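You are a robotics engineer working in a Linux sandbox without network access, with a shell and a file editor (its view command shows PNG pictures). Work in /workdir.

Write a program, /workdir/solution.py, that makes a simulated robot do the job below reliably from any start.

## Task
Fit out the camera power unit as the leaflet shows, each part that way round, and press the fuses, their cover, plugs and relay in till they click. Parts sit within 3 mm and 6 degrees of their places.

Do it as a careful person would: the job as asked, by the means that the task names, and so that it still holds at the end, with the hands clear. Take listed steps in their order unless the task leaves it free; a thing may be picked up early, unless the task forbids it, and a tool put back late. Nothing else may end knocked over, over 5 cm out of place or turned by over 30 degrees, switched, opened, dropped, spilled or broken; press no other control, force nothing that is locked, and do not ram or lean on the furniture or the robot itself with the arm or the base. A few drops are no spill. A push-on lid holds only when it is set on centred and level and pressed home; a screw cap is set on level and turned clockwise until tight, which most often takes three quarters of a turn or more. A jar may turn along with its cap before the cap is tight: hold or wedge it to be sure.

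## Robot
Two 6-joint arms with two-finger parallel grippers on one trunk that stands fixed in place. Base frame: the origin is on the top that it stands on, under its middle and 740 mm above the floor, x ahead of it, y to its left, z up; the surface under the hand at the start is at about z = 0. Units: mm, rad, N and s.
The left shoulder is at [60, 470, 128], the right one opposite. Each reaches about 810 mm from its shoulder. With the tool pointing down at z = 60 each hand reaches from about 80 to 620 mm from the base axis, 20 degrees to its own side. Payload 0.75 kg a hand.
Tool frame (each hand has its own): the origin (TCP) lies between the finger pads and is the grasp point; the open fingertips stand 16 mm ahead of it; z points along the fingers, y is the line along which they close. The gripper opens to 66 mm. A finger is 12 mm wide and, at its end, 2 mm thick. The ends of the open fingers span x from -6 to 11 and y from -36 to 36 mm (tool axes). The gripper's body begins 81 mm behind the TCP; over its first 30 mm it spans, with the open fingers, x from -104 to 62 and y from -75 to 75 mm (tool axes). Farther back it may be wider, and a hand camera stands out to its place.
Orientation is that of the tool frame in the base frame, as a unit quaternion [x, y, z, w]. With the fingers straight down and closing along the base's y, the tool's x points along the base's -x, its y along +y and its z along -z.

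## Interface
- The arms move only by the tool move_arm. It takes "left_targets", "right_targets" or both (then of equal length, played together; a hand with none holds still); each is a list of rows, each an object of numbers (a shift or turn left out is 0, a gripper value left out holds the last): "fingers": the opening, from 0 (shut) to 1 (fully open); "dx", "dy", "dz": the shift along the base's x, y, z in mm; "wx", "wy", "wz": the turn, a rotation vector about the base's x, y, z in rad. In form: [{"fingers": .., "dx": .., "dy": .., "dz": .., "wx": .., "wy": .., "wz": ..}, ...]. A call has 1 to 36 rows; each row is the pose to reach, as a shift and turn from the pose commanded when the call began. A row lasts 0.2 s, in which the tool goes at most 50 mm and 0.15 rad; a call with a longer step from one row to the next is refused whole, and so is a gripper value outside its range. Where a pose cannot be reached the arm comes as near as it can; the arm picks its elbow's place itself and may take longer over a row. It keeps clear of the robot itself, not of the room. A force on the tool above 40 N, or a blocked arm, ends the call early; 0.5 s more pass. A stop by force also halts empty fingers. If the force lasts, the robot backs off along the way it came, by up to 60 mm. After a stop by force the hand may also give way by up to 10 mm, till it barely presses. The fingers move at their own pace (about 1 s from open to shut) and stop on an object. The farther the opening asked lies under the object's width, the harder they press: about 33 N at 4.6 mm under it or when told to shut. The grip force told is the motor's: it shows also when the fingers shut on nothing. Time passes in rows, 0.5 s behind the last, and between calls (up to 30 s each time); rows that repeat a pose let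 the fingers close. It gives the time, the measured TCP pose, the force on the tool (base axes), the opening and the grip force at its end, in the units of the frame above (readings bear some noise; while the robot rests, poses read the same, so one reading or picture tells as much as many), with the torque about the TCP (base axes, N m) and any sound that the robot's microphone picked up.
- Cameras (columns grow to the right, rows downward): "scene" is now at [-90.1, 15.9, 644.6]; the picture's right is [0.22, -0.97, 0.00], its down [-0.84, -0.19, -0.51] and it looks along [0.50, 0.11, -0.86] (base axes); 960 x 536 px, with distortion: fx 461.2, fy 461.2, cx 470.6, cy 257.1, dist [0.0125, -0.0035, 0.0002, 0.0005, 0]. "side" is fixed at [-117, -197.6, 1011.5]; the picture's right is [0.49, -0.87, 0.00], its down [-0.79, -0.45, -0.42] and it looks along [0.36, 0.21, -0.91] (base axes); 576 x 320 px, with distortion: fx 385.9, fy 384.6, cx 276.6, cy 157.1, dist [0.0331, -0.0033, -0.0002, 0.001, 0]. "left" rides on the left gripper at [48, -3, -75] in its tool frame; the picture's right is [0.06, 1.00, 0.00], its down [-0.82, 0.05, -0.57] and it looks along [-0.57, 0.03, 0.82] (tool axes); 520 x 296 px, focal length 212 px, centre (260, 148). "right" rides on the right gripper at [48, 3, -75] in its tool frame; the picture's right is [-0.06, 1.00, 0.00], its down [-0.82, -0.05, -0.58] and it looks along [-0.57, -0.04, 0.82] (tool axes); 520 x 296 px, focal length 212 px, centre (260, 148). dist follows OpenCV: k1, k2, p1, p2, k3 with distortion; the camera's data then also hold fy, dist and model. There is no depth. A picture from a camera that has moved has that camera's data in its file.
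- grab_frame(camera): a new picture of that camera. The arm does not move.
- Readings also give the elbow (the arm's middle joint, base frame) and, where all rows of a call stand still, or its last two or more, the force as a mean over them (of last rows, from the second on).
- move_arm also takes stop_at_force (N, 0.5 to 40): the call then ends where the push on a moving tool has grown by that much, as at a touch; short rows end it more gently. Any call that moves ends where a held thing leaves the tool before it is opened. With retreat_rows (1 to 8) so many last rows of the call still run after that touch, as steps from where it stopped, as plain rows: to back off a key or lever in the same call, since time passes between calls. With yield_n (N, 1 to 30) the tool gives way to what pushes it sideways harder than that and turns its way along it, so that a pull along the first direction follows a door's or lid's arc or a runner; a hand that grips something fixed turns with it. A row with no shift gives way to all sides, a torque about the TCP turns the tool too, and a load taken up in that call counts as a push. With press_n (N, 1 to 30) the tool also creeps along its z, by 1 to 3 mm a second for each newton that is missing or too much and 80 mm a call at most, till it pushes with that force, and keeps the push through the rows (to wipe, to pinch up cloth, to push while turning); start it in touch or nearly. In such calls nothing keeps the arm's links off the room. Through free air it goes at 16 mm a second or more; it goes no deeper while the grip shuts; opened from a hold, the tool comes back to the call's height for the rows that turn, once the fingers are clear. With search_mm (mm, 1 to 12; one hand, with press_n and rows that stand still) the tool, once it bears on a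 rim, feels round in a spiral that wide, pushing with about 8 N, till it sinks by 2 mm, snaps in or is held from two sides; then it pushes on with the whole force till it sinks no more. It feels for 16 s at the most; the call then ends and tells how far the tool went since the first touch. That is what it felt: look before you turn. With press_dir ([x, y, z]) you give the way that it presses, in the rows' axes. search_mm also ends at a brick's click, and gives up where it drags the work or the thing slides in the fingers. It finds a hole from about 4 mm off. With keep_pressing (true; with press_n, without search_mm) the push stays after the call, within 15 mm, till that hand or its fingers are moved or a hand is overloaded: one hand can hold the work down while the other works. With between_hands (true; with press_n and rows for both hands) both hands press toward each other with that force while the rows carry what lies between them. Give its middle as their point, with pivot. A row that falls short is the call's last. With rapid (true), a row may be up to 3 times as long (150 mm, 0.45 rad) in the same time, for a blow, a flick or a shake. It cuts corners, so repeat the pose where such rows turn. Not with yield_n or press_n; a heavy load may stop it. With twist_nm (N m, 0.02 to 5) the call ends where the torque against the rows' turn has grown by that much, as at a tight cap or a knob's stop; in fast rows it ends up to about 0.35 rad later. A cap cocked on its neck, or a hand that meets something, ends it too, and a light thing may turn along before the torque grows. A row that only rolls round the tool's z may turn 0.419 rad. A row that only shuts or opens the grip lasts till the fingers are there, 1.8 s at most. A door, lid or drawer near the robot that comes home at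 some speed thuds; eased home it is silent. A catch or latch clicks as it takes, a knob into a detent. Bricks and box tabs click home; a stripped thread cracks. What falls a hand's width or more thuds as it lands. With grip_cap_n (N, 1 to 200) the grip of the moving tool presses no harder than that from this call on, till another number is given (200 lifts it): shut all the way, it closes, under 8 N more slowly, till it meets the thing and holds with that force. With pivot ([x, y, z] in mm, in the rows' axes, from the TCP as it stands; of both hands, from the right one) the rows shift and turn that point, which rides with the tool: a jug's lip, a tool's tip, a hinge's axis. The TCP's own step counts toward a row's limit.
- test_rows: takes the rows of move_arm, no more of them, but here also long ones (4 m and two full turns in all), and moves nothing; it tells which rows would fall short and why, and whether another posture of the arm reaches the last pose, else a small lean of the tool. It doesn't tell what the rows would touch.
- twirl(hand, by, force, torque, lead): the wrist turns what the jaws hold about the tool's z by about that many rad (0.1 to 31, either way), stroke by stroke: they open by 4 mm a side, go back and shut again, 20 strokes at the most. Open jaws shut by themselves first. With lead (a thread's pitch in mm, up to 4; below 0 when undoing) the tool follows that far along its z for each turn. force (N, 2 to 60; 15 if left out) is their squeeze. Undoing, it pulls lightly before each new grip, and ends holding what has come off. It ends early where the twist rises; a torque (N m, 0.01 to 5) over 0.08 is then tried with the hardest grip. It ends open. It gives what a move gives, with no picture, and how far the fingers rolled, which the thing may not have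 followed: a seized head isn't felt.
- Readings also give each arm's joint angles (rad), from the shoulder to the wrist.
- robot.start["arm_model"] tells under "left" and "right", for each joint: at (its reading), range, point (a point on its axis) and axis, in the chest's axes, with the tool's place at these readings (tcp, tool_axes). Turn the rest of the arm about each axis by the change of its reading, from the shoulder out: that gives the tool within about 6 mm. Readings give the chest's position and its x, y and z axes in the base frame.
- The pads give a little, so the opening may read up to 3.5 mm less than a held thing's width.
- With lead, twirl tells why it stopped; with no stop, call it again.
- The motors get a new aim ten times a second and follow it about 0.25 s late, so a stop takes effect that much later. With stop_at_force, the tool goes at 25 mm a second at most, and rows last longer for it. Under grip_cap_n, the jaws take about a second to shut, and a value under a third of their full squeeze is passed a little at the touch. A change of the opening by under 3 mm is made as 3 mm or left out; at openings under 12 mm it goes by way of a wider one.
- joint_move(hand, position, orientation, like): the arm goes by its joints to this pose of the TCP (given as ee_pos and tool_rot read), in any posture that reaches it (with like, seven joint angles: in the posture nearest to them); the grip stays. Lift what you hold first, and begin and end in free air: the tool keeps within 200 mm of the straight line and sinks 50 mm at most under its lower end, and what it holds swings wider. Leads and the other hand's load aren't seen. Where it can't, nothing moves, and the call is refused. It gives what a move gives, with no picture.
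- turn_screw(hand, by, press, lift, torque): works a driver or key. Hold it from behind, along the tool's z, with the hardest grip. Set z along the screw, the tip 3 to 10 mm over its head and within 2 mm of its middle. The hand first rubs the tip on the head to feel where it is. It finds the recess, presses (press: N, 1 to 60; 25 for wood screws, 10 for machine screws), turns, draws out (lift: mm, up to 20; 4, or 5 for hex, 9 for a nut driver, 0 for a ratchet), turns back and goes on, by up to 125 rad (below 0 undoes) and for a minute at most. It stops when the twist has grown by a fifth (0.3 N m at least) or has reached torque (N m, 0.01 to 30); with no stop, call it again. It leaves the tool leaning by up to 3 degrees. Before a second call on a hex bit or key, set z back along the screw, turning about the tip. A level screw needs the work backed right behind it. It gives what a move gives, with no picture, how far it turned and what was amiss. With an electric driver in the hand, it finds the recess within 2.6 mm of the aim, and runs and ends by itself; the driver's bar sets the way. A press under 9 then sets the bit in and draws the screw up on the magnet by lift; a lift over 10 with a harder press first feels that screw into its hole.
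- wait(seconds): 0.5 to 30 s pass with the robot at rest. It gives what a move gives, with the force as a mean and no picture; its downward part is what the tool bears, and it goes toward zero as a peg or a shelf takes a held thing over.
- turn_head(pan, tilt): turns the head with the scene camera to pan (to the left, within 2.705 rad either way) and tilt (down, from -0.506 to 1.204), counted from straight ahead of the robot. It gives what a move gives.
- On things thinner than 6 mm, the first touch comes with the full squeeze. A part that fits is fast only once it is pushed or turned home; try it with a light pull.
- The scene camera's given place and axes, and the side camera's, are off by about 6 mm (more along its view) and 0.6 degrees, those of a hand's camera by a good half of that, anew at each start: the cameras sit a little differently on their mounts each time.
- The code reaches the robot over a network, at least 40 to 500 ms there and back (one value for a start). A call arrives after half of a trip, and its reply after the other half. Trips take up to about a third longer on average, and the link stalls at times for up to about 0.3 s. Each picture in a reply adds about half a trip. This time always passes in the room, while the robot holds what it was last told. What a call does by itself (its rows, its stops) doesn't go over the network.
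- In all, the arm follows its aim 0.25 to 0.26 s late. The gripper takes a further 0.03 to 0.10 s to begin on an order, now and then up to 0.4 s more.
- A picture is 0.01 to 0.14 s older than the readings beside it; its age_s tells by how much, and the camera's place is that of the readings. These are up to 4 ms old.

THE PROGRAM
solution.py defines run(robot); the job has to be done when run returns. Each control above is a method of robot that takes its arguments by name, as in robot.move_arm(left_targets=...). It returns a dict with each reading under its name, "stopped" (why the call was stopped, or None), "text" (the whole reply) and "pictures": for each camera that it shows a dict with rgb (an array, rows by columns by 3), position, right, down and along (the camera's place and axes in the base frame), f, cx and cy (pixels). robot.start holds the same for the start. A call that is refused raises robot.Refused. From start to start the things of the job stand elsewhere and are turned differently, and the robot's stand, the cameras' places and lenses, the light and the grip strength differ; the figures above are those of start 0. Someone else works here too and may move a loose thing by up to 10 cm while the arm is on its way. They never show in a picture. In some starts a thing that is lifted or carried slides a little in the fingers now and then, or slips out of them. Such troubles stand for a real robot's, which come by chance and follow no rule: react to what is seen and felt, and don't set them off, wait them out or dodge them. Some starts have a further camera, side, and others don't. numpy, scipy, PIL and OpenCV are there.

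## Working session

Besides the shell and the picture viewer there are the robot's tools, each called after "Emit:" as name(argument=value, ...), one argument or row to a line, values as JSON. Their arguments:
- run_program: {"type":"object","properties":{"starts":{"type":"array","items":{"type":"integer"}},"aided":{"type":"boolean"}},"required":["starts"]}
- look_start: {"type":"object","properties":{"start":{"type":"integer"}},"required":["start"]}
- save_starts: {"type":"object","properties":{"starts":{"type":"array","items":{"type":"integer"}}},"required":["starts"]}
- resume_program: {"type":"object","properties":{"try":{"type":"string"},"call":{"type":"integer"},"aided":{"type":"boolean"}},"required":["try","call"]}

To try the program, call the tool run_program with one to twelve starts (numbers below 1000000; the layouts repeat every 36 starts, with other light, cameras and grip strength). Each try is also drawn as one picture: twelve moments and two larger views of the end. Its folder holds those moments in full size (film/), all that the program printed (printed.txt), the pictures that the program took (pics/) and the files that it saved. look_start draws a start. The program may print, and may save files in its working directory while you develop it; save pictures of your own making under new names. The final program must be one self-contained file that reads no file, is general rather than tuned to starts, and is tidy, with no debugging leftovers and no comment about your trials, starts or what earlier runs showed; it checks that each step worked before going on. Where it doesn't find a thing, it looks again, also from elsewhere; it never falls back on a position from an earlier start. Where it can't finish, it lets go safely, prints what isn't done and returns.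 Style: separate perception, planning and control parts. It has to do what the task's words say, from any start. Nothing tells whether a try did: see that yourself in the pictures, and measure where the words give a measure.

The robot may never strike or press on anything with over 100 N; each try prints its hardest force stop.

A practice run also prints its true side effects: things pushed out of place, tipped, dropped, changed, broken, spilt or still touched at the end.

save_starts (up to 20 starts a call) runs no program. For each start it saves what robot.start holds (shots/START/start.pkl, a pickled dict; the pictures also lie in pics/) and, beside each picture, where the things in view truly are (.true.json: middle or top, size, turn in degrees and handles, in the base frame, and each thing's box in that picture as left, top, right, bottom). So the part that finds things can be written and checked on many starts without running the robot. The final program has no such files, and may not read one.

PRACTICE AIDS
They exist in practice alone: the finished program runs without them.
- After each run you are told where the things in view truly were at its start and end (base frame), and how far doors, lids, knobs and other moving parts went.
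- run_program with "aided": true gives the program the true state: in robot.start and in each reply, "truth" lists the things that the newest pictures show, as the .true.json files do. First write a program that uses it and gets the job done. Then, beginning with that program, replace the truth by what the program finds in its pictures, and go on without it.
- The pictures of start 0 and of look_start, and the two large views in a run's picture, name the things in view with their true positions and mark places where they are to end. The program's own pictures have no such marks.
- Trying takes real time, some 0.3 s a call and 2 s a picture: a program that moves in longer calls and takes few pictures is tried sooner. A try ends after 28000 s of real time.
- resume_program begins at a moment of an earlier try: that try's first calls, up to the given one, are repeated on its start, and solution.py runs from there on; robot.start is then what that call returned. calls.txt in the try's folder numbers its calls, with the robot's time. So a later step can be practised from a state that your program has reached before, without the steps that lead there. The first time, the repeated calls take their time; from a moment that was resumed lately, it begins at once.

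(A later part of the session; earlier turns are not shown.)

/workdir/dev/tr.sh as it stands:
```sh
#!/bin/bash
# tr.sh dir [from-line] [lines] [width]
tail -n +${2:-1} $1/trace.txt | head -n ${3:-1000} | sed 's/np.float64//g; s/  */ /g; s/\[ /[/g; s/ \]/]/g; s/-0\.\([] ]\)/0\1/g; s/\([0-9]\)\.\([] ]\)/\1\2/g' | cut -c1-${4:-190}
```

```bash
cd /workdir; ls runs | tail -30; dev/tr.sh runs/033_start33 1 4000 170 | tail -60
```

```text
030_start22
030_start23
030_start24
030_start25
030_start26
031_start0
032_start0
032_start27
032_start28
032_start29
032_start30
032_start31
032_start32
032_start33
032_start34
032_start35
032_start5
032_start6
033_start30
033_start33
033_start39
033_start40
033_start49
033_start56
033_start57
033_start59
033_start61
033_start62
033_start67
033_start71
 18 6 1 spotted fuse 83 (420 466) batt 82 (235 421) supp 71 (302 527) plug 95 (361 -47) plug 93 (189 -199) plug 93 (451 84) purp 92 (142 366) plug 92 (414 173) red 88 (42
 72 27 1 calibration 42 [1 0.8 0.7 1.2 0.8 0.6 0.6 0.7 0.9 0.7]
 72 27 1 calibrated left [-6.9 -12.6 0 0 0 0]
 73 27 2 chassis from the head 0.95 296 [0 0 0 0 0 0]
 81 27 2 spotted batt 83 (224 404) fuse 83 (408 450) supp 71 (289 511) plug 95 (356 -57) plug 93 (443 74) plug 93 (187 -209) purp 92 (135 352) plug 91 (404 162) red 89 (4
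 103 31 2 located supply score 1.08 lead 0.45 tint 0.68 0.95 967 [291 509.3 17.6] [0 0 1] was [289.9 511.4 16.8]
 103 31 4 pick supply left cost 0.0 gap 65.4 depth 18.0 width 51.4 [0 0 -1] 
 111 33 4 above 0.0 [0.2 0 0 -0.1 -0.1 0.2] ev 0.0
 111 33 5 TROUBLE it is no longer there
 118 37 6 chassis from the head 0.95 297 [0 0 0 0 0 0]
 127 37 6 spotted batt 87 (226 403) fuse 82 (406 452) supp 63 (319 605) plug 95 (356 -57) plug 93 (187 -209) plug 93 (443 74) purp 92 (135 352) plug 92 (404 162) red 89 (
 127 37 6 CHECKPOINT 37 fit supply
 132 39 7 chassis from the head 0.95 296 [0 0 0 0 0 0]
 140 39 7 spotted batt 88 (226 403) fuse 81 (408 452) supp 64 (319 605) plug 95 (356 -57) plug 93 (187 -209) plug 93 (443 74) purp 92 (135 352) plug 91 (404 162) red 89 (
 156 43 7 located supply score 1.07 lead 0.26 tint 0.96 0.92 602 [317.9 605.7 18.4] [0 0 1] was [319.1 605.5 16.8]
 157 43 9 TROUBLE there is no way to take it
 168 46 10 chassis from the head 0.94 294 [0 0 0 0 0 0]
 180 46 10 spotted batt 86 (226 403) fuse 81 (408 451) supp 67 (317 606) plug 95 (356 -57) plug 94 (443 74) plug 93 (187 -209) purp 92 (135 352) red 89 (421 -66) plug 88 
 180 46 10 CHECKPOINT 46 fit supply
 186 48 11 chassis from the head 0.95 296 [0 0 0 0 0 0]
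 194 48 11 spotted batt 87 (226 403) fuse 82 (406 452) supp 63 (319 605) plug 96 (356 -57) plug 93 (187 -209) plug 93 (443 74) purp 92 (135 352) plug 90 (404 162) red 89 
 205 52 11 located supply score 1.05 lead 0.25 tint 0.95 0.93 627 [317.7 606.1 17.9] [0 0 1] was [319.1 605.5 16.8]
 206 52 13 TROUBLE there is no way to take it
 212 55 14 chassis from the head 0.95 296 [0 0 0 0 0 0]
 220 55 14 spotted batt 86 (226 403) fuse 81 (405 452) supp 66 (317 607) plug 95 (356 -57) plug 94 (443 74) plug 93 (187 -209) purp 92 (135 351) plug 91 (404 162) red 89 
 220 55 14 CHECKPOINT 55 fit supply
 223 57 15 chassis from the head 0.95 295 [0 0 0 0 0 0]
 230 57 15 spotted batt 86 (226 403) fuse 81 (407 452) supp 63 (319 605) plug 95 (356 -57) plug 94 (443 74) plug 93 (187 -209) purp 92 (135 352) plug 91 (404 162) red 89 
 242 61 15 located supply score 1.09 lead 0.26 tint 0.8 0.89 498 [317.6 605.8 18] [0 0 1] was [319.1 605.5 16.8]
 243 61 17 TROUBLE there is no way to take it
 250 64 18 chassis from the head 0.95 296 [0 0 0 0 0 0]
 258 64 18 spotted batt 87 (226 403) fuse 82 (406 451) supp 66 (318 606) plug 95 (356 -57) plug 93 (443 74) plug 93 (187 -209) purp 92 (135 351) plug 91 (404 162) red 89 
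 258 64 18 CHECKPOINT 64 fit supply
 266 66 19 chassis from the head 0.95 296 [0 0 0 0 0 0]
 272 66 19 spotted batt 88 (224 405) fuse 82 (406 451) supp 63 (319 605) plug 95 (356 -57) plug 94 (443 74) plug 94 (187 -209) purp 92 (135 351) plug 91 (404 162) red 88 
 286 70 19 located supply score 1.03 lead 0.26 tint 0.98 0.92 433 [317.6 605.8 17.7] [0 0 1] was [319.1 605.5 16.8]
 286 70 21 TROUBLE there is no way to take it
 294 73 22 chassis from the head 0.95 296 [0 0 0 0 0 0]
 301 73 22 spotted batt 87 (226 403) fuse 81 (406 452) supp 64 (319 605) plug 95 (356 -57) plug 93 (187 -209) plug 93 (443 74) purp 92 (135 351) plug 91 (404 162) red 89 
 301 73 22 CHECKPOINT 73 fit supply
 308 75 23 chassis from the head 0.94 293 [0 0 0 0 0 0]
 317 75 23 spotted batt 87 (226 403) fuse 82 (407 451) supp 63 (319 605) plug 95 (356 -57) plug 93 (187 -209) plug 93 (443 74) purp 92 (135 352) plug 91 (404 162) red 88 
 335 79 23 located supply score 1.0 lead 0.23 tint 0.95 0.93 620 [317.8 606 18] [0 0 1] was [319.1 605.5 16.8]
 335 79 25 TROUBLE there is no way to take it
 342 82 26 chassis from the head 0.95 296 [0 0 0 0 0 0]
 351 82 26 spotted batt 87 (226 403) fuse 81 (408 451) supp 64 (319 605) plug 95 (356 -57) plug 93 (187 -209) plug 93 (443 74) purp 92 (135 351) plug 91 (404 162) red 89 
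 351 82 26 CHECKPOINT 82 fit supply
 357 84 27 chassis from the head 0.95 295 [0 0 0 0 0 0]
 368 84 27 spotted batt 88 (226 403) fuse 82 (407 450) supp 64 (319 605) plug 95 (356 -57) plug 94 (187 -209) plug 93 (443 74) purp 92 (135 351) plug 91 (404 162) red 89 
 380 88 27 located supply score 1.0 lead 0.21 tint 0.97 0.72 157 [317.9 606 17.9] [0 0 1] was [319.1 605.5 16.8]
 380 88 29 TROUBLE there is no way to take it
 390 91 30 chassis from the head 0.95 296 [0 0 0 0 0 0]
 400 91 30 spotted batt 87 (226 403) fuse 82 (407 450) supp 63 (319 605) plug 95 (356 -57) plug 94 (187 -209) plug 93 (443 74) purp 92 (135 352) plug 91 (404 162) red 88 
 400 91 30 CHECKPOINT 91 fit supply
 406 93 31 chassis from the head 0.95 296 [0 0 0 0 0 0]
 415 93 31 spotted batt 88 (224 403) fuse 81 (408 450) supp 62 (319 605) plug 96 (356 -57) plug 93 (187 -209) plug 93 (443 74) purp 92 (135 351) plug 90 (404 162) red 89 
 431 97 31 located supply score 0.99 lead 0.08 tint 0.96 0.73 174 [317.8 605.7 18.3] [0 0 1] was [319.1 605.5 16.8]
 446 100 31 located supply score 1.04 lead 0.16 tint 0.92 0.88 577 [317.8 605.7 18.1] [0 0 1] was [319.1 605.5 16.8]
 446 100 34 TROUBLE there is no way to take it
 457 103 34 VERDICT BAD 12: supply [1 345 -6] y-161 t0; battery [-94 265 -6] y97 t0; purple fuse [-113 61 -19] y16 t90
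```

```bash
cd /workdir; wc -l src/*.py; cat src/70_job.py
```

```text
    92 src/10_geometry.py
    98 src/20_kinematics.py
   245 src/30_shapes.py
   262 src/40_vision.py
    96 src/42_hand.py
   129 src/44_parts.py
   137 src/45_fallen.py
   234 src/46_survey.py
   133 src/48_scene.py
   203 src/50_planning.py
   216 src/52_grips.py
   274 src/60_control.py
   413 src/70_job.py
  2532 total


# ======================================================================================
# The job
# ======================================================================================

ATTEMPTS = 8


class Job:
    """Takes the leaflet's steps in their order, and checks each before the next."""

    def __init__(self, robot):
        self.scene = Scene()
        self.cell = Cell(robot, self.scene)
        self.left, self.hold = self.cell.arms["left"], None

    def run(self):
        for parts in (self.scene.parts[:self.scene.parts.index(self.scene.cover)], self.scene.parts):
            for _ in range(3):
                if not all(part.done or self.attempt(self.fit, part) for part in parts):
                    return
                for part in self.scene.within_reach():
                    self.attempt(self.check, part)
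                if all(part.done for part in parts):
                    break
            else:
                return

    def attempt(self, step, *arguments):
        for earlier in range(ATTEMPTS):
            try:
                if earlier:
                    self.get_clear()
                    self.cell.survey()
                step(*arguments)
                return True
            except (Trouble, self.cell.robot.Refused) as trouble:
                trace("TROUBLE", trouble)  #dev
        return False

    def finish(self):
        self.get_clear()
        for side in self.cell.arms:
            self.attempt(self.cell.park, side)
        missing = [part.kind.name for part in self.scene.parts if not part.done]
        print("Not done: " + ", ".join(missing) if missing else "All parts are fitted.")

    def get_clear(self):
        """After trouble: lays down what is held, and takes the hands out of touch."""
        for _ in range(2):
            with suppress(Trouble, self.cell.robot.Refused):
                self.lay_aside()
        if self.hold is not None:
            part = self.hold.part
            part.pose, part.tumbled = self.hold.pose, True
            part.last_seen = part.centre
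            part.seated = np.linalg.norm((part.centre - apply(self.scene.chassis.pose @ part.seat, part.shape.centre))[:2]) < 8
            trace("  lost", part.centre, part.seated)  #dev
            self.let_go()
        for arm in self.cell.arms.values():
            if arm.pose[2, 3] < 70:
                arm.rise(70 - arm.pose[2, 3])

    def lay_aside(self):
        hold = self.hold
        if hold is not None and not self.hear(hold.part) and hold.arm.set_gap(0) and hold.arm.gap > 2:
            hold.part.tumbled |= hold.part.kind.thin or hold.loose
            hold.arm.rise(max(5.0, 45 - hold.pose[2, 3]))
            self.put(spare_place(self.cell.planners[hold.arm.side], hold.part, hold.origin, hold.tool, hold.grip.width))

    def fit(self, part):
        checkpoint("fit " + part.kind.name, self)  #dev
        if not part.seated:
            self.find(part)
            for _ in range(5):
                move = self.choose(part)
                if move is None:
                    break
                self.pick(part, move)
                if move.place is None:
                    self.insert()
                    break
                self.put(move.place)
            else:
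                raise Trouble("it can't be brought into a hold that fits")
        self.secure(part)

    def check(self, part):
        checkpoint("check " + part.kind.name, self)  #dev
        if part.seated:
            self.secure(part)

    # Finding

    def find(self, part):
        """Gets a rough pose of the part: from the head, else by going over the table with the hands."""
        for pan in (0.1, 0.45, -0.25):
            self.cell.survey(pan)
            if self.scene.chassis.pose is not None:
                break
        else:
            raise Trouble("the chassis is not in sight")
        self.cell.calibrate("left")
        for place in self.hiding_places(part) if part.pose is None else ():
            side = "left" if place[1] > -80 else "right"
            self.cell.calibrate(side)
            try:
                picture = self.cell.view(side, place, 230)
            except Trouble:
                continue
            keep("search " + part.kind.name, picture)  #dev
            self.scene.seek(part, picture)
            if part.pose is not None:
                return self.scene.note_clutter()
        if part.pose is None:
            self.scene.missed.clear()
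            part.tumbled = True
            raise Trouble("it is nowhere to be seen")

    def hiding_places(self, part):
        places = [] if part.last_seen is None else [part.last_seen]
        places += [thing.centre for thing in self.scene.clutter if thing.shape.size.max() < 160]
        places += [thing.centre for thing in self.scene.stand()] + [self.scene.chassis.centre]
        rows = [(x, y, 0) for row, y in enumerate(range(540, -400, -170)) for x in (110, 280, 450)[::(-1) ** row]]
        return [np.r_[place[:2], 10.0] for place in places + rows]

    def choose(self, part):
        """Measures the part with the hand that is to take it, and plans that move; None if it turns out to be in its seat."""
        side = "left" if part.centre[1] > -40 or any(self.handling(part).picks("left")) else "right"
        self.locate(side, part)
        for seat in seats_of(part, np.eye(4)):
            off = step_between(self.scene.chassis.pose @ seat, part.pose)
            if np.linalg.norm(off[:2]) < 2.5 and off[2] < part.kind.rim - 2 and np.linalg.norm(off[3:]) < 10 * DEG:
                part.seat, part.seated = seat, True
                return None
        move = self.handling(part).next_move(["left", "right"])
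        if move is not None and move.side != side:
            self.locate(move.side, part)
            move = self.handling(part).next_move([move.side])
        if move is None:
            raise Trouble("there is no way to take it")
        return move

    def handling(self, part):
        return Handling(self.cell.planners, part, self.scene.chassis.pose)

    def locate(self, side, part):
        """Measures a part's pose from two sides, and from a third where it has tumbled or doesn't show clearly."""
        self.cell.calibrate(side)
        kind, pictures, pose, clear = part.kind, [], None, False
        while len(pictures) < 3 and not clear:
            pictures.append(self.cell.view(side, part.centre, 145 if kind.small else 205, pictures, [part]))
            if len(pictures) > 1 and not part.tumbled:
                pose, clear = recognise(pictures, part)
        if pose is None:
            pose = recognise_fallen(pictures, part, self.scene.backdrop(part))
            part.tumbled |= pose is not None
        for picture in pictures: keep("look " + kind.name, picture, [(kind.name, part.pose if pose is None else pose)])  #dev
        if pose is None:
            self.scene.missed.append((kind, part.centre))
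            part.tumbled |= sum(other is kind for other, _ in self.scene.missed) > 1
            raise Trouble("it is not where it seemed to be")
        if kind.hollow and pose[:3, 2] @ part.laid[:3, 2] < 0:
            pose = pose @ half_turn(part.shape, 0)
        part.pose, part.last_seen = pose, apply(pose, part.shape.centre)
        if part.tumbled and part.doubt:
            self.scene.note_clutter()
        part.doubt = 0.0
        self.scene.sight_neighbours(pictures, part)

    # Taking and laying down

    def pick(self, part, move):
        arm, grip, shape = self.cell.arms[move.side], move.grip, part.kind.fine
        trace("pick", part.kind.name, move.side, "cost", move.cost, "gap", move.gap, "depth", grip.depth, "width", grip.width, (part.pose @ grip.pose)[:3, 2], "staged" if move.place is not None else "")  #dev
        away = part.pose[:3, :3] @ upward(part.pose)
        self.cell.travel(move.side, shift(*(grip.depth + 14) * away) @ part.pose @ grip.pose, move.gap)
        picture = arm.look()
        fit = fit_closely(picture, shape, part.pose, [1.5, 1.5, 0.3], 0.015, picture.pose[:3, :3])
        trace("  above", fit.share, step_between(part.pose, fit.pose) * D, "ev", evidence(picture, shape, fit.pose))  #dev
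        keep("above " + part.kind.name, picture, [(part.kind.name, fit.pose)])  #dev
        if evidence(picture, shape, fit.pose) < (0.18 if part.tumbled else 0.3):
            raise Trouble("it is no longer there")
        part.pose, goal = fit.pose, fit.pose @ grip.pose
        part.failed_picks.append(goal)
        for height in (grip.depth + 3, 2.5, -0.7, -1.2, -2.0):
            if not arm.move(shift(*height * away) @ goal, 6, free=height > 0):
                raise Trouble("the hand met something on its way down")
            short = step_between(goal, arm.pose)[:3] @ away
            if height < 0 and short < 0.2 * grip.depth:
                break
        off = step_between(np.eye(4), inverse(goal) @ arm.pose)
        trace("  down", height, step_between(goal, arm.pose) * D, arm.force)  #dev
        if short > 0.7 * grip.depth:
            raise Trouble("the fingers do not get down beside it")
        grasp = grip.pose @ shift(off[0], 0, off[2]) @ turn(1, off[4])
        self.hold = hold = Hold(arm, part, grip, part.pose, grasp, grasp)
        arm.set_gap(0)
        trace("  shut", arm.gap, step_between(goal, arm.pose) * D)  #dev
        if not hold.firm():
            self.let_go()
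            raise Trouble("the fingers did not shut on it as they should")
        part.failed_picks.pop()
        arm.move(shift(z=22) @ goal, 6)
        self.hear(part)
        part.seated = part.clicked = False
        self.regard(1.0)
        hold.grasp = hold.tool

    def regard(self, doubt):
        """Looks at the held part and notes how it sits in the fingers; gives the picture."""
        hold = self.hold
        if not hold.firm():
            raise Trouble("it has slipped out")
        picture = hold.arm.look(hold.grip.width + 2.5)
        downs = np.unique([[0, 0, -1], (-hold.pose[:3, :3] @ hold.origin[2, :3]).round(1)], axis=0)
        slides = [down * length for down in downs for length in np.arange(3, hold.grip.depth + 5, 2.5)]
        score, hold.part.pose = fit_held(picture, hold.arm.pose, hold.part.kind.fine, hold.grasp, doubt, slides)
        hold.tool = inverse(hold.part.pose) @ hold.arm.pose
        slid = np.linalg.norm(apply(inverse(hold.tool) - inverse(hold.grasp), hold.part.shape.centre)) > 3.5
        hold.loose |= score < (0.25 if not slid else 1.0 if hold.part.kind.small else 0.45)
        trace("  held", hold.arm.gap, "SLID" if slid else "LOOSE" if hold.loose else "", step_between(inverse(hold.grasp), inverse(hold.tool)) * D, "ev", score)  #dev
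        keep("held " + hold.part.kind.name, picture, [(hold.part.kind.name, hold.part.pose)], tool=hold.arm.pose, gap=hold.arm.gap, grasp=hold.grasp, doubt=doubt, chassis=self.scene.chassis.pose)  #dev
        if slid:
            hold.grasp = hold.tool
        return picture

    def put(self, place):
        hold = self.hold
        self.cell.travel(hold.arm.side, shift(z=14) @ place @ hold.tool, None, hold)
        self.regard(0.7)
        for height in (3, -0.7):
            hold.arm.move(shift(z=height) @ place @ hold.tool, 5, free=height > 0)
        hold.part.pose = hold.part.laid = place
        hold.part.last_seen = hold.part.centre
        self.let_go()

    def let_go(self):
        hold, self.hold = self.hold, None
        top = apply(hold.pose, hold.part.shape.corners)[:, 2].max()
        hold.arm.set_gap(min(FULL_GAP, max(hold.arm.gap, hold.grip.width) + 9))
        hold.arm.rise(max(0.0, top - apply(hold.arm.pose, TIP_CORNERS)[:, 2].min()) + 18, 6)

    # Fitting

    def insert(self):
        """Sets the held part into its seat, and lets it go once it is caught there."""
        hold, arm, chassis = self.hold, self.left, self.scene.chassis
        part, kind = hold.part, hold.part.kind
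        way = best_seat(self.cell.planners["left"], part, chassis.pose, hold.tool, hold.grip.width)[0]
        if way is None:
            raise Trouble("held like this, it does not go into its seat")
        part.seat = seats_of(part, np.eye(4))[way]

        def goal(height):
            return shift(z=height) @ chassis.pose @ part.seat @ hold.tool

        def aim_anew():
            if not self.scene.sight_chassis(self.regard(0.5)):
                raise Trouble("the chassis is not where it was")
            trace("  off seat", off() * D, arm.force, truth_note(self, part))  #dev

        def off():
            return step_between(goal(0), arm.pose)

        def caught():
            return off()[2] < kind.rim if self.hear(part) else -6 < off()[2] < kind.catch and np.linalg.norm(off()[:2]) < 3

        def hover(height):
            if not arm.move(goal(kind.rim + height), 4) or off()[2] > kind.rim + height + 6:
                blocked()

        def blocked():
            if kind.hollow and part.tumbled:
                hold.take_as_upside_down()
            raise Trouble("something is in its way")

        def lower():
            for height in (3, 2, 1, 0.5):
                hover(height)
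                if np.linalg.norm(off()[:2]) < 0.6 or off()[2] > kind.rim + height + 3:
                    break
            trace("  lined up", height, off() * D)  #dev
            for height in np.arange(kind.rim - 2, kind.entry - (0.5 if kind.thin else 3), -2.5):
                if not arm.move(goal(height), 3, free=False) or off()[2] > height + 3.5:
                    break
            trace("  lowered", height, off() * D, arm.force)  #dev
            if kind.hollow and off()[2] > kind.rim + 6:
                blocked()
            if not kind.thin and not caught() and off()[2] < kind.rim + 4:
                arm.feel_in(10 if kind.clicks else 6)
            if kind.clicks and not self.hear(part) and off()[2] < kind.rim - 1.5:
                self.bear_down(part, goal(0), 16, -1 if kind.thin else -3, 1.6 if kind.thin else 4.0)

        self.cell.travel("left", goal(kind.rim + 14), None, hold)
        checkpoint("insert " + kind.name, self)  #dev
        for step in (lambda: hover(6), lower, lambda: arm.rise(kind.rim + 12 - off()[2], 4)) * 4:
            aim_anew()
            if caught():
                arm.push(arm.pose, 3)
                part.seated = True
                return self.let_go()
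            if hold.loose:
                raise Trouble("it has moved in the fingers")
            step()
        raise Trouble("it does not find its way into its seat")

    def hear(self, part):
        """Whether the part at hand has clicked in. After a pop no part is trusted to be fast."""
        while self.left.sounds:
            sound = self.left.sounds.pop(0)
            for other in self.scene.within_reach() if sound == "pop" else ():
                other.clicked = False
            part.clicked |= sound == "snap"
        return part.clicked

    def bear_down(self, part, goal, most, lowest, aside):
        """Pushes harder and harder, up to this force, till the part clicks or the tool gets this far under or off its goal."""
        arm, clicked, lean = self.left, self.hear(part), np.zeros(2)
        off = step_between(goal, arm.pose)
        for force in range(6, most + 1, 5):
            going = arm.push(shift(*lean, max(0.0, off[2])) @ goal, force)
            off = step_between(goal, arm.pose)
            trace("  push", force, off * D, arm.force, lean)  #dev
            astray = off[2] < lowest or (force > 6 and np.linalg.norm(off[:2]) > aside)
            if astray or not going or np.linalg.norm(arm.force) > 32 or self.hear(part) > clicked:
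                break
            lean = np.clip(lean - 0.5 * off[:2], -3, 3)

    def inspect(self, part):
        """Measures a part in the chassis; gives its step from its seat, or None if it doesn't show there."""
        picture = self.left.look()
        if not self.scene.sight_chassis(picture):
            raise Trouble("the chassis is not where it was")
        seat, shape = self.scene.chassis.pose @ part.seat, part.kind.fine
        picture = picture.without([other for other in self.scene.within_reach() if hides(other, part, picture)])
        poses = [fit_closely(picture, shape, shift(z=height) @ seat, [1, 1, 3], 0.03).pose for height in (0, 3, 6, 9)]
        scores = [evidence(picture, shape, pose) for pose in poses]
        part.pose = poses[int(np.argmax(scores))]
        if part.kind.thin and not self.hear(part):
            part.pose = fit_rocked(picture, shape, seat, part.pose)
        trace("  inspect", part.kind.name, step_between(seat, part.pose) * D, "ev", (100 * np.array(scores)).astype(int), truth_note(self, part))  #dev
        keep("inspect " + part.kind.name, picture, [(part.kind.name, part.pose), ("chassis", self.scene.chassis.pose)])  #dev
        trusted = self.hear(part) or (clearness(picture, shape, part.pose) > 0.7 if part.kind.small else marks_show(picture, shape, part.pose))
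        return step_between(seat, part.pose) if trusted and evidence(picture, shape, part.pose) > 0.35 else None

    def secure(self, part):
        """Checks a part that was let go in its seat, and presses it till it is fast; takes it out again if it won't be.

        Its height is taken from a picture and, after a press, from where the fingertips met it.
        """
        seat, kind, felt = self.scene.chassis.pose @ part.seat, part.kind, np.inf
        tool, gap = pressing_tool(self.cell.planners["left"], part, seat, self.left.q)
        self.cell.travel("left", shift(z=26 if kind.clicks else 45) @ seat @ tool, FULL_GAP)
        for presses in range(4):
            off, clicked = self.inspect(part), self.hear(part)
            if (off is None) + (felt < -3.5) + (not clicked) > 1:
                part.seated = part.clicked = part.done = False
                part.tumbled, part.last_seen = True, part.centre
                raise Trouble("it is not in its seat")
            low, tilt = off is not None and off[2] < 2.8, 0.0 if clicked else np.linalg.norm(off[3:5])
            if clicked:
                home = felt < 1.8 or (low and (presses or part.done))
            else:
                home = low if not kind.clicks else presses > 1 and felt < 1.0 and np.linalg.norm(off[:2]) < 2 and tilt < 5 * DEG
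            if home:
                part.clicked, part.done = kind.clicks, True
                return
            if not kind.clicks or tilt > 11 * DEG or presses > 1 + clicked:
                break
            felt = self.press(part, tool, gap, 0.0 if off is None else max(0.0, off[2]), 11 if clicked and presses < 2 else 26)
        part.done = False
        self.refit(part)

    def press(self, part, tool, gap, above, force):
        """Presses on a part's top with the fingertips; gives how far above its seat they found it."""
        arm, goal = self.left, self.scene.chassis.pose @ part.seat @ tool
        arm.move(shift(z=above + 12) @ goal, 6)
        arm.set_gap(gap)
        for height in (above + 6, above + 2, above):
            arm.move(shift(z=height) @ goal, 4, free=height > above)
        self.bear_down(part, goal, force, -4, 4.0)
        felt = step_between(goal, arm.pose)[2]
        arm.rise(26 - felt, 6)
        arm.set_gap(FULL_GAP)
        return felt

    def refit(self, part):
        """Lifts a part that sits badly, and sets it in once more."""
        move = self.handling(part).fitting_move()
        if move is not None:
            self.pick(part, move)
            self.insert()
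        raise Trouble("it did not sit right")


def hides(other, part, picture):
    """Whether one part stands between the camera and another."""
    eye = picture.pose[:3, 3]
    rays = (apply(part.pose, part.shape.corners) - eye) @ other.pose[:3, :3]
    return other is not part and (other.shape.cast(apply(inverse(other.pose), eye), rays)[0] < 1).any()


def run(robot):
    robot = Counted(robot)  #dev
    job = Job(robot)
    job = resumed(job)  #dev
    try:
        job.run()
    finally:
        job.finish()
        judge(robot)  #dev
```

```bash
cd /workdir; cat src/50_planning.py src/52_grips.py
```

```text
# ======================================================================================
# Planning
# ======================================================================================

FINGER_SECTIONS = np.array([[0.0, -2.6, 9.4, 1.8], [3.4, -2.6, 9.4, 2.0], [36.0, -14.5, 15.3, 17.6],
                            [52.0, -20.0, 22.0, 24.0], [71.0, -27.0, 30.0, 36.0], [97.0, -27.0, 30.0, 42.0]])
TIP_CORNERS = np.array([[-2.6, 0.0, 16.0], [9.4, 0.0, 16.0]])
TIP = TIP_CORNERS.mean(0)


def finger_balls():
    """Balls (x, y, z, radius) that cover a finger, with y counted from its pad."""
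    balls = []
    for back in (0, 3, 6, 9.5, 14, 19, 25, 33, 43, 55, 68, 83):
        low, high, thick = (np.interp(back, FINGER_SECTIONS[:, 0], column) for column in FINGER_SECTIONS.T[1:])
        balls += [(x, y, 16 - back, 0.06 * back) for x in np.linspace(low, high, 3) for y in (0, thick)]
    return np.array(balls)


def housing_balls():
    balls = [(0, 0, z, 38) for z in (-135, -165, -200)]
    for low, high in (((-22, -75, -111), (22, 75, -81)), ((-104, -21, -135), (-60, 21, -92)), ((26, -18, -100), (62, 18, -66))):
        axes = [np.linspace(start, end, int((end - start) / 19) + 2) for start, end in zip(low, high)]
        balls += [(*point, 4) for point in np.stack(np.meshgrid(*axes), -1).reshape(-1, 3)]
    return np.array(balls)


FINGER_BALLS, HOUSING_BALLS = finger_balls(), housing_balls()


def hand_balls(gap):
    fingers = FINGER_BALLS + [0, gap / 2, 0, 0]
    return np.vstack([fingers, fingers * [1, -1, 1, 1], HOUSING_BALLS])


def load_balls(shape, grip):
    """Balls that cover a held part, in the tool's frame."""
    axes = [np.linspace(low, high, int((high - low) / 14) + 2) for low, high in shape.bounds.T]
    points = apply(inverse(grip), np.stack(np.meshgrid(*axes), -1).reshape(-1, 3))
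    return np.c_[points, np.ones(len(points))]


def clearances(things, points, radii):
    """How far each ball keeps off the things, up to 30 mm."""
    least = np.full(len(points), 30.0)
    low, high = points.min(0) - 80, points.max(0) + 80
    for thing in things:
        corners = apply(thing.pose, thing.shape.corners)
        if np.all(corners.max(0) > low) and np.all(corners.min(0) < high):
            local, bounds = apply(inverse(thing.pose), points), thing.shape.bounds
            near = np.flatnonzero(np.maximum(bounds[0] - local, local - bounds[1]).max(1) - radii < 30 + thing.doubt)
            least[near] = np.minimum(least[near], thing.shape.distances(local[near]) - radii[near] - thing.doubt)
    return least


def strain(q):
    """A cost of a posture: it grows toward the joints' limits and a straight wrist or elbow, and is infinite beyond."""
    if q is None or q[4] < 0.25 or q[2] < 0.72 or np.any(abs(q - JOINT_LIMITS.mean(1)) > np.ptp(JOINT_LIMITS, axis=1) / 2 - 0.05):
        return np.inf
    return 3 * max(0, 0.7 - q[4]) + 2 * max(0, 1.0 - q[2]) + 2 * max(0, q[2] - 2.6) + 2 * np.maximum(0, abs(q[[0, 5]]) - (2.1, 2.7)).sum()


def straight_path(kinematics, start, end, speed):
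    """The joint readings along a straight move that starts and ends slowly; None where the arm can't follow."""
    step = step_between(start, end)
    rows = int(1.5 * max(np.linalg.norm(step[:3]), 300 * np.linalg.norm(step[3:])) / speed) + 1
    path = [kinematics.true_joints(moved(start, step * share)) for share in eased(rows)]
    if any(q is None for q in path) or (rows > 1 and abs(np.diff(path, axis=0)).max() > 0.6):
        return None
    return path


class Planner:
    """Finds postures and ways for one arm among the things on the table."""

    def __init__(self, kinematics, scene):
        self.kinematics, self.scene, self.bumps = kinematics, scene, []

    def clearance(self, path, balls, skip=()):
        """For each posture, how far the arm and these balls on its tool keep off the things, the table and itself.

        The robot keeps clear of its post and of the arm's foot by its own readings, so there the hand counts where it is read.
        A posture in which the arm has met something unseen counts as blocked.
        """
        things = self.scene.things(skip)
        points, own = [], []
        for q in path:
            frames = self.kinematics.frames(q)
            shoulder, elbow, wrist = frames[1][:3, 3], frames[2][:3, 3], frames[3][:3, 3]
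            hand = apply(self.kinematics.true_pose(q), balls[:, :3])
            bend = apply(frames[1], UPPER_ARM * [0, 0, 1])
            points.append(np.vstack([hand, np.linspace(elbow, wrist, 7), np.linspace(bend, shoulder, 6)[:3]]))
            read = apply(frames[-1], balls[:, :3])
            upper_arm = np.linalg.norm(hand[:, None] - np.linspace(elbow, shoulder, 8)[2:], axis=2).min(1) - 48
            foot = np.maximum(np.linalg.norm((read - shoulder)[:, :2], axis=1) - 109, read[:, 2] - 82)
            post = clearances(self.scene.fixtures[:1], read, balls[:, 3]).min() - 2
            own.append(min((np.minimum(upper_arm, foot) - balls[:, 3]).min(), post, *(120 * abs(q - bump).max() - 8 for bump in self.bumps)))
        points, radii = np.vstack(points), np.tile(np.r_[balls[:, 3], 45, np.full(6, 34), 45, 38, 34], len(path))
        least = np.minimum(clearances(things, points, radii), np.where(radii < 0.7, points[:, 2] + 4, points[:, 2] - radii))
        return np.minimum(least.reshape(len(path), -1).min(1), own)

    def posture(self, pose):
        q = self.kinematics.true_joints(pose)
        return q if strain(q) < np.inf else None

    def room_at(self, poses, gap, skip=()):
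        """The least clearance of the hand at these poses; minus infinity where one is out of reach."""
        path = [self.posture(pose) for pose in poses]
        return -np.inf if any(q is None for q in path) else self.clearance(path, hand_balls(gap), skip).min()

    def _swing(self, start, end, speed):
        """From joints to joints, without sinking under the heights at the ends."""
        ends = self.kinematics.true_pose(start), self.kinematics.true_pose(end)
        rows = int(1.5 * max(np.linalg.norm(ends[1][:3, 3] - ends[0][:3, 3]), 300 * abs(end - start).max()) / speed) + 1
        path = []
        for share in eased(rows):
            q = start + (end - start) * share
            pose = self.kinematics.true_pose(q)
            level = self.posture(shift(z=ends[0][2, 3] * (1 - share) + ends[1][2, 3] * share - pose[2, 3]) @ pose)
            path.append(q if level is None or abs(level - q).max() > 0.5 else level)
        return path

    def _raised(self, pose, height):
        """The pose raised to a height, and drawn in where that would stretch the arm so that its friction reads as a push."""
        wrist, lift = pose[:3, 3] - HAND * pose[:3, 2] - self.kinematics.foot[:3, 3], max(0, height - pose[2, 3])
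        reach = np.sqrt(max(np.linalg.norm(wrist), EASY_REACH) ** 2 - (wrist[2] + lift) ** 2)
        return shift(*unit(wrist[:2]) * min(0, reach - np.linalg.norm(wrist[:2])), lift) @ pose

    def _ways(self, start, goal, speed):
        ends = self.kinematics.true_pose(start), self.kinematics.true_pose(goal)
        middle = (start + goal) / 2
        vias = [np.r_[middle[0] + aside, shoulder, elbow, 0, 1.5, middle[5]]
                for aside in (0, -0.35, 0.35) for shoulder, elbow in ((-0.1, 1.7), (-0.2, 1.3), (0.2, 1.1))]
        for via in [None] + vias:
            for height in (0, 50, 70, 90, 115, 150, 200, 260):
                tops = [self._raised(pose, height) for pose in ends]
                up = straight_path(self.kinematics, ends[0], tops[0], 0.7 * speed)
                down = straight_path(self.kinematics, tops[1], ends[1], 0.6 * speed)
                over = self.posture(tops[1])
                if up is not None and down is not None and over is not None:
                    stops = [up[-1], over] if via is None else [up[-1], via, over]
                    yield up + [q for pair in zip(stops, stops[1:]) for q in self._swing(*pair, speed)] + down

    def route(self, start, pose, balls, margin, speed, skip=()):
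        """The lowest way to a pose that keeps the margin, but for near its ends; None if there is none."""
        goal = self.posture(pose)
        if goal is None:
            return None
        at_ends = self.clearance([start, goal], balls, skip)
        for path in self._ways(start, goal, speed):
            fine = [q for before, after in zip([start] + path, path) for q in ((before + after) / 2, after)]
            tips = np.array([self.kinematics.true_pose(q)[:3, 3] for q in [start] + fine])
            gone = np.cumsum(np.linalg.norm(np.diff(tips, axis=0), axis=1))
            needed = np.minimum(np.minimum(at_ends[0] + 0.1 * gone, at_ends[1] + 0.1 * (gone[-1] - gone)) - 1.5, margin)
            if all(np.all(self.clearance(fine[first::4], balls, skip) >= needed[first::4]) for first in range(min(4, len(fine)))):
                return path
        return None

    def views(self, point, distance, tilts, margin, skip=()):
        """Poses from which the camera sees a point past the fingers, with their joint readings."""
        mount = self.kinematics.mount
        sight = mount[:3, 3] + mount[:3, :3] @ unit(np.array([0, -0.08, 1.0])) * distance
        things, found = self.scene.things(skip), []
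        for yaw in np.arange(12) * 30 * DEG:
            for tilt in tilts:
                pose = shift(*point) @ turn(2, yaw) @ turn(1, tilt * DEG) @ DOWN @ shift(*-sight)
                q = self.posture(pose)
                if q is not None and self.clearance([q], hand_balls(FULL_GAP))[0] > margin:
                    ray = np.linspace(point, apply(pose, mount[:3, 3]), 16)[1:]
                    found.append(View(pose, q, unit(ray[-1] - point), min(0, clearances(things, ray, np.full(15, 8.0)).min())))
        return found


@dataclass
class View:
    pose: np.ndarray
    q: np.ndarray
    toward: np.ndarray
    blocked: float


def view_cost(view, q, partners, earlier):
    """Least for a view with nothing in the way, near the present posture, well apart from its partners and not had before."""
    alike = max((view.toward @ toward for toward in partners), default=0.0)
    repeats = sum(max(0, 20 * (view.toward @ toward - 0.95)) for toward in earlier)
    return strain(view.q) - 0.3 * view.blocked + 0.4 * abs(view.q - q).max() + 12 * max(0, alike - 0.72) + 2 * repeats


def spread_views(views, q, count):
    """So many views that differ most in their joints, in an order that keeps the ways short."""
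    if not views:
        return []
    weights = np.array([3.0, 2.5, 2.5, 1.0, 1.3, 0.6])
    chosen = [min(views, key=lambda view: abs(view.q - q).max())]
    while len(chosen) < min(count, len(views)):
        chosen.append(max(views, key=lambda view: min(np.linalg.norm((view.q - other.q) * weights) for other in chosen)
                          - strain(view.q)))
    order = [chosen.pop(0)]
    while chosen:
        order.append(chosen.pop(int(np.argmin([abs(view.q - order[-1].q).max() for view in chosen]))))
    return order


@dataclass(eq=False)
class Grip:
    """A way to hold a part: the tool's pose in the part's frame, and the width between the pads.

    A steeply leaning grip lets the hand turn the part by a right angle; `up` is the part's axis that can then point up.
    """
    pose: np.ndarray
    width: float
    depth: float
    cost: float
    up: tuple


def turns_to_stand(kind, up):
    """How often a part that lies this way up must be turned to stand upright."""
    if up[2]:
        return 0 if up[2] > 0 else 2
    return 1 if kind.shape.size[1 if up[0] else 0] < WIDEST else 2


def leaning_tool(tilt, forward, level):
    """The tool over the origin, leaning about y, with the lower corner of its fingertips at this level."""
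    tool = turn(1, tilt * DEG) @ DOWN
    corners = apply(tool, TIP_CORNERS)
    lowest = corners[corners[:, 2].argmin()]
    return shift(forward - (lowest[0] if tilt < -40 else corners[:, 0].mean()), 0, level - lowest[2]) @ tool


def grips_on(kind, up):
    """The ways to hold a part that lies this way up, the cheapest first."""
    low, high = kind.shape.low[0], kind.shape.high[0]
    centre = (low + high) / 2 if kind.small else kind.shape.centre
    grips = []
    for across in (axis for axis in range(3) if not up[axis] and kind.shape.size[axis] < WIDEST):
        width = kind.shape.size[across]
        for closing in (np.eye(3)[across], -np.eye(3)[across]):
            along = np.cross(closing, up)
            length, height = abs(along) @ (high - low), np.abs(up) @ (high - low)
            frame = make_pose(np.where(closing, kind.shape.centre, centre), np.c_[along, closing, up])
            full = min(kind.grip_depth, height - 0.3)
            for share, cost in ((1.0, 0.0), (0.65, 2.0)):
                depth, cost = share * full, cost + (0.0 if across == 1 else 1.0 if across == 0 else 2.0 + 20 / height)
                for tilt, aside in product((0, -15, 15, -30, 30, 40), (0, -45, 45) if length > 120 else (0,)):
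                    tool = leaning_tool(tilt, aside - 0.5 * depth * np.tan(tilt * DEG), height / 2 - depth)
                    grips.append(Grip(frame @ tool, width, depth, cost + abs(tilt) / 25 + abs(aside) / 10, up))
                depth, inset = (depth, 0.2 * full) if kind.small else (share * min(height / 2 + 8, 45), min(length / 2, 45))
                for tilt in (-50, -44) if turns_to_stand(kind, -along) < turns_to_stand(kind, up) else ():
                    tool = leaning_tool(tilt, inset - length / 2, height / 2 - depth)
                    grips.append(Grip(frame @ tool, width, depth, cost + 0.1 * (tilt + 50), tuple(-along)))
    return sorted(grips, key=lambda grip: grip.cost)


def opening_for(planner, part, pose, grip):
    """The widest useful opening with which the hand comes down over the part unhindered, and its clearance."""
    tool, away = pose @ grip.pose, pose[:3, :3] @ upward(pose)
    best = (-np.inf, 0.0)
    for slack in (7.0, 4.0, 2.5):
        gap = min(grip.width + 2 * slack, FULL_GAP)
        room = planner.room_at([tool, shift(*(grip.depth + 8) * away) @ tool], gap, [part])
        best = max(best, (min(room, 1.5), gap))
        if room > 1.5 or room < -6:
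            break
    return best[::-1]


def seats_of(part, chassis):
    return [chassis @ part.seat @ turn(2, 2 * np.pi * way / part.kind.ways_round) for way in range(part.kind.ways_round)]


def best_seat(planner, part, chassis, held, width):
    """Which way round a part held like this goes into its seat best, and the cost of that.

    A thin part is rocked where the arm gives way across it under the push.
    """
    options = []
    for way, seat in enumerate(seats_of(part, chassis)):
        tool = seat @ held
        poses = [shift(z=height) @ tool for height in (part.kind.entry, part.kind.rim + 20)]
        room = planner.room_at(poses, min(width + 8, FULL_GAP), [part])
        if room > -0.5:
            q = planner.posture(poses[0])
            slopes = planner.kinematics.push_slopes(q, TIP)
            give = abs(seat[:3, 0] @ slopes @ (slopes[2] / STIFFNESS)) / 1000
            options.append((strain(q) + max(0, 1 - room / 2) + 7 * give * part.kind.thin, way))
    return min(options, default=(np.inf, None))[::-1]


def free_spots(things, part, chassis):
    """Places on the table with room round them; the roomy ones near the chassis and between the arms come first."""
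    spots = np.mgrid[120:441:20, -220:421:20, 5:6].reshape(3, -1).T.astype(float)
    room = clearances(things, spots, np.full(len(spots), np.linalg.norm(part.shape.size) / 2 + 18))
    costs = np.linalg.norm(spots - (chassis[:3, 3] + [-60, -90, 0]), axis=1) - 6 * room
    return spots[room > 0][np.argsort(costs[room > 0])] * [1, 1, 0]


def places_at(spot, shape, up):
    flat = laid(shape, up)
    return [shift(*spot) @ turn(2, yaw * DEG) @ flat for yaw in range(0, 360, 30)]


def spare_place(planner, part, origin, held, width):
    """Where to lay a held part down again, the same side up as at its origin."""
    for spot in free_spots(planner.scene.things([part]), part, planner.scene.chassis.pose):
        places = places_at(spot, part.shape, upward(origin))
        for place in sorted(places, key=lambda place: strain(planner.posture(place @ held)))[:3]:
            if planner.room_at([shift(z=4) @ place @ held], min(width + 12, FULL_GAP), [part]) > 3:
                return place
    return origin


@dataclass
class Move:
    """One handling of a part: into its seat, or, where it has a place, onto the table."""
    side: str
    grip: Grip
    gap: float
    cost: float
    place: np.ndarray = None


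class Handling:
    """Plans the next move of one part. The left hand fits; either hand may first lay the part down where that is easy."""

    def __init__(self, planners, part, chassis):
        self.planners, self.part, self.chassis = planners, part, chassis
        self.known_prospects = {}

    def pick(self, side, pose, grip):
        """The move that begins with this grip on the part at this pose, or None."""
        planner = self.planners[side]
        q = planner.posture(pose @ grip.pose)
        gap, room = (0.0, -np.inf) if q is None else opening_for(planner, self.part, pose, grip)
        if room < -2.5:
            return None
        failures = sum(np.linalg.norm(step_between(tool, pose @ grip.pose) * [1, 1, 1, 60, 60, 60]) < 12 for tool in self.part.failed_picks)
        return Move(side, grip, gap, grip.cost + strain(q) + 2 * (1.5 - room) + max(0, 14 + grip.width - gap) / 8 + 3 * failures)

    def picks(self, side):
        grips = grips_on(self.part.kind, upward(self.part.pose))
        return filter(None, (self.pick(side, self.part.pose, grip) for grip in grips))

    def fits(self, grip, up):
        """Whether a grip leads into the seat; a large part must be seen standing first."""
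        return grip.up[2] > 0 and (self.part.kind.small or up[2] > 0)

    def prospects(self, up):
        """The left hand's grips on the part when it lies this way up, each with the cost of what must follow."""
        def afterwards(grip):
            turns = turns_to_stand(self.part.kind, grip.up)
            seat = best_seat(self.planners["left"], self.part, self.chassis, grip.pose, grip.width) if self.fits(grip, up) else None
            return seat[1] if seat and seat[0] is not None else 8 + 6 * turns + 6 * (grip.up == up)

        if up not in self.known_prospects:
            prospects = [(afterwards(grip), grip) for grip in grips_on(self.part.kind, up)]
            self.known_prospects[up] = sorted(prospects, key=lambda prospect: prospect[0] + prospect[1].cost)
        return self.known_prospects[up]

    def onward(self, pose, most=np.inf, dearest_sequel=np.inf):
        """The left hand's cheapest move from a pose, with all that must follow counted in; None if it costs over `most`."""
        best = None
        for afterwards, grip in self.prospects(upward(pose)):
            if afterwards + grip.cost >= most:
                break
            move = self.pick("left", pose, grip) if afterwards < dearest_sequel else None
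            if move is not None and move.cost + afterwards < most:
                best, move.cost = move, move.cost + afterwards
                most = move.cost
        return best

    def fitting_move(self):
        return self.onward(self.part.pose, dearest_sequel=8)

    def staging_move(self, sides, most):
        """A move that lays the part down elsewhere or another way up, and costs less than `most` with all that follows."""
        part, options, best = self.part, [], None
        for move in (move for side in sides for move in self.picks(side) if move.grip.cost < 8):
            for up in {upward(part.pose), move.grip.up} - ({(0, 0, 1)} if part.kind.thin else set()):
                afterwards, grip = self.prospects(up)[0]
                cost = move.cost + (part.kind.small and up != upward(part.pose))
                options.append((cost + afterwards + grip.cost, cost, move, up))
        options = sorted(options, key=lambda option: option[0])[:8]
        for rank, spot in enumerate(free_spots(self.planners["left"].scene.things([part]), part, self.chassis)):
            for least, cost, move, up in options:
                planner = self.planners[move.side]
                for place in places_at(spot, part.shape, up) if least < most else ():
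                    here = cost + strain(planner.posture(place @ move.grip.pose)) + 0.01 * rank
                    onward = self.onward(place, most - here) if here < most else None
                    if onward is not None and opening_for(planner, part, place, move.grip)[1] >= 1.5:
                        best = Move(move.side, move.grip, move.gap, here + onward.cost, place)
                        most = best.cost
            if not options or most - options[0][0] < 1.0 + 0.05 * rank:
                break
        return best

    def next_move(self, sides):
        """The part's next handling by one of these hands: straight into its seat if that is easy, else by way of the table."""
        direct = self.fitting_move() if "left" in sides else None
        if direct is not None and direct.cost < 2.5:
            return direct
        return self.staging_move(sides, np.inf if direct is None else direct.cost - 1.2) or direct


def pressing_tool(planner, part, seat, q):
    """The tool's pose in the part's frame, and its opening, with both fingertips side by side on the part's top."""
    lengthwise = turn(2, 0.0 if part.shape.size[1] >= part.shape.size[0] else np.pi / 2)
    gap = min(0.45 * part.shape.size[:2].max(), 50.0)

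    def cost(tool):
        joints = planner.posture(seat @ tool)
        if joints is None:
            return np.inf
        return strain(joints) + 0.2 * abs(joints - q).max() + max(0, 3 - planner.room_at([seat @ tool], gap, [part]))

    return min((shift(z=part.shape.size[2]) @ lengthwise @ turn(2, yaw) @ DOWN @ shift(*-TIP) for yaw in (0, np.pi)), key=cost), gap
```

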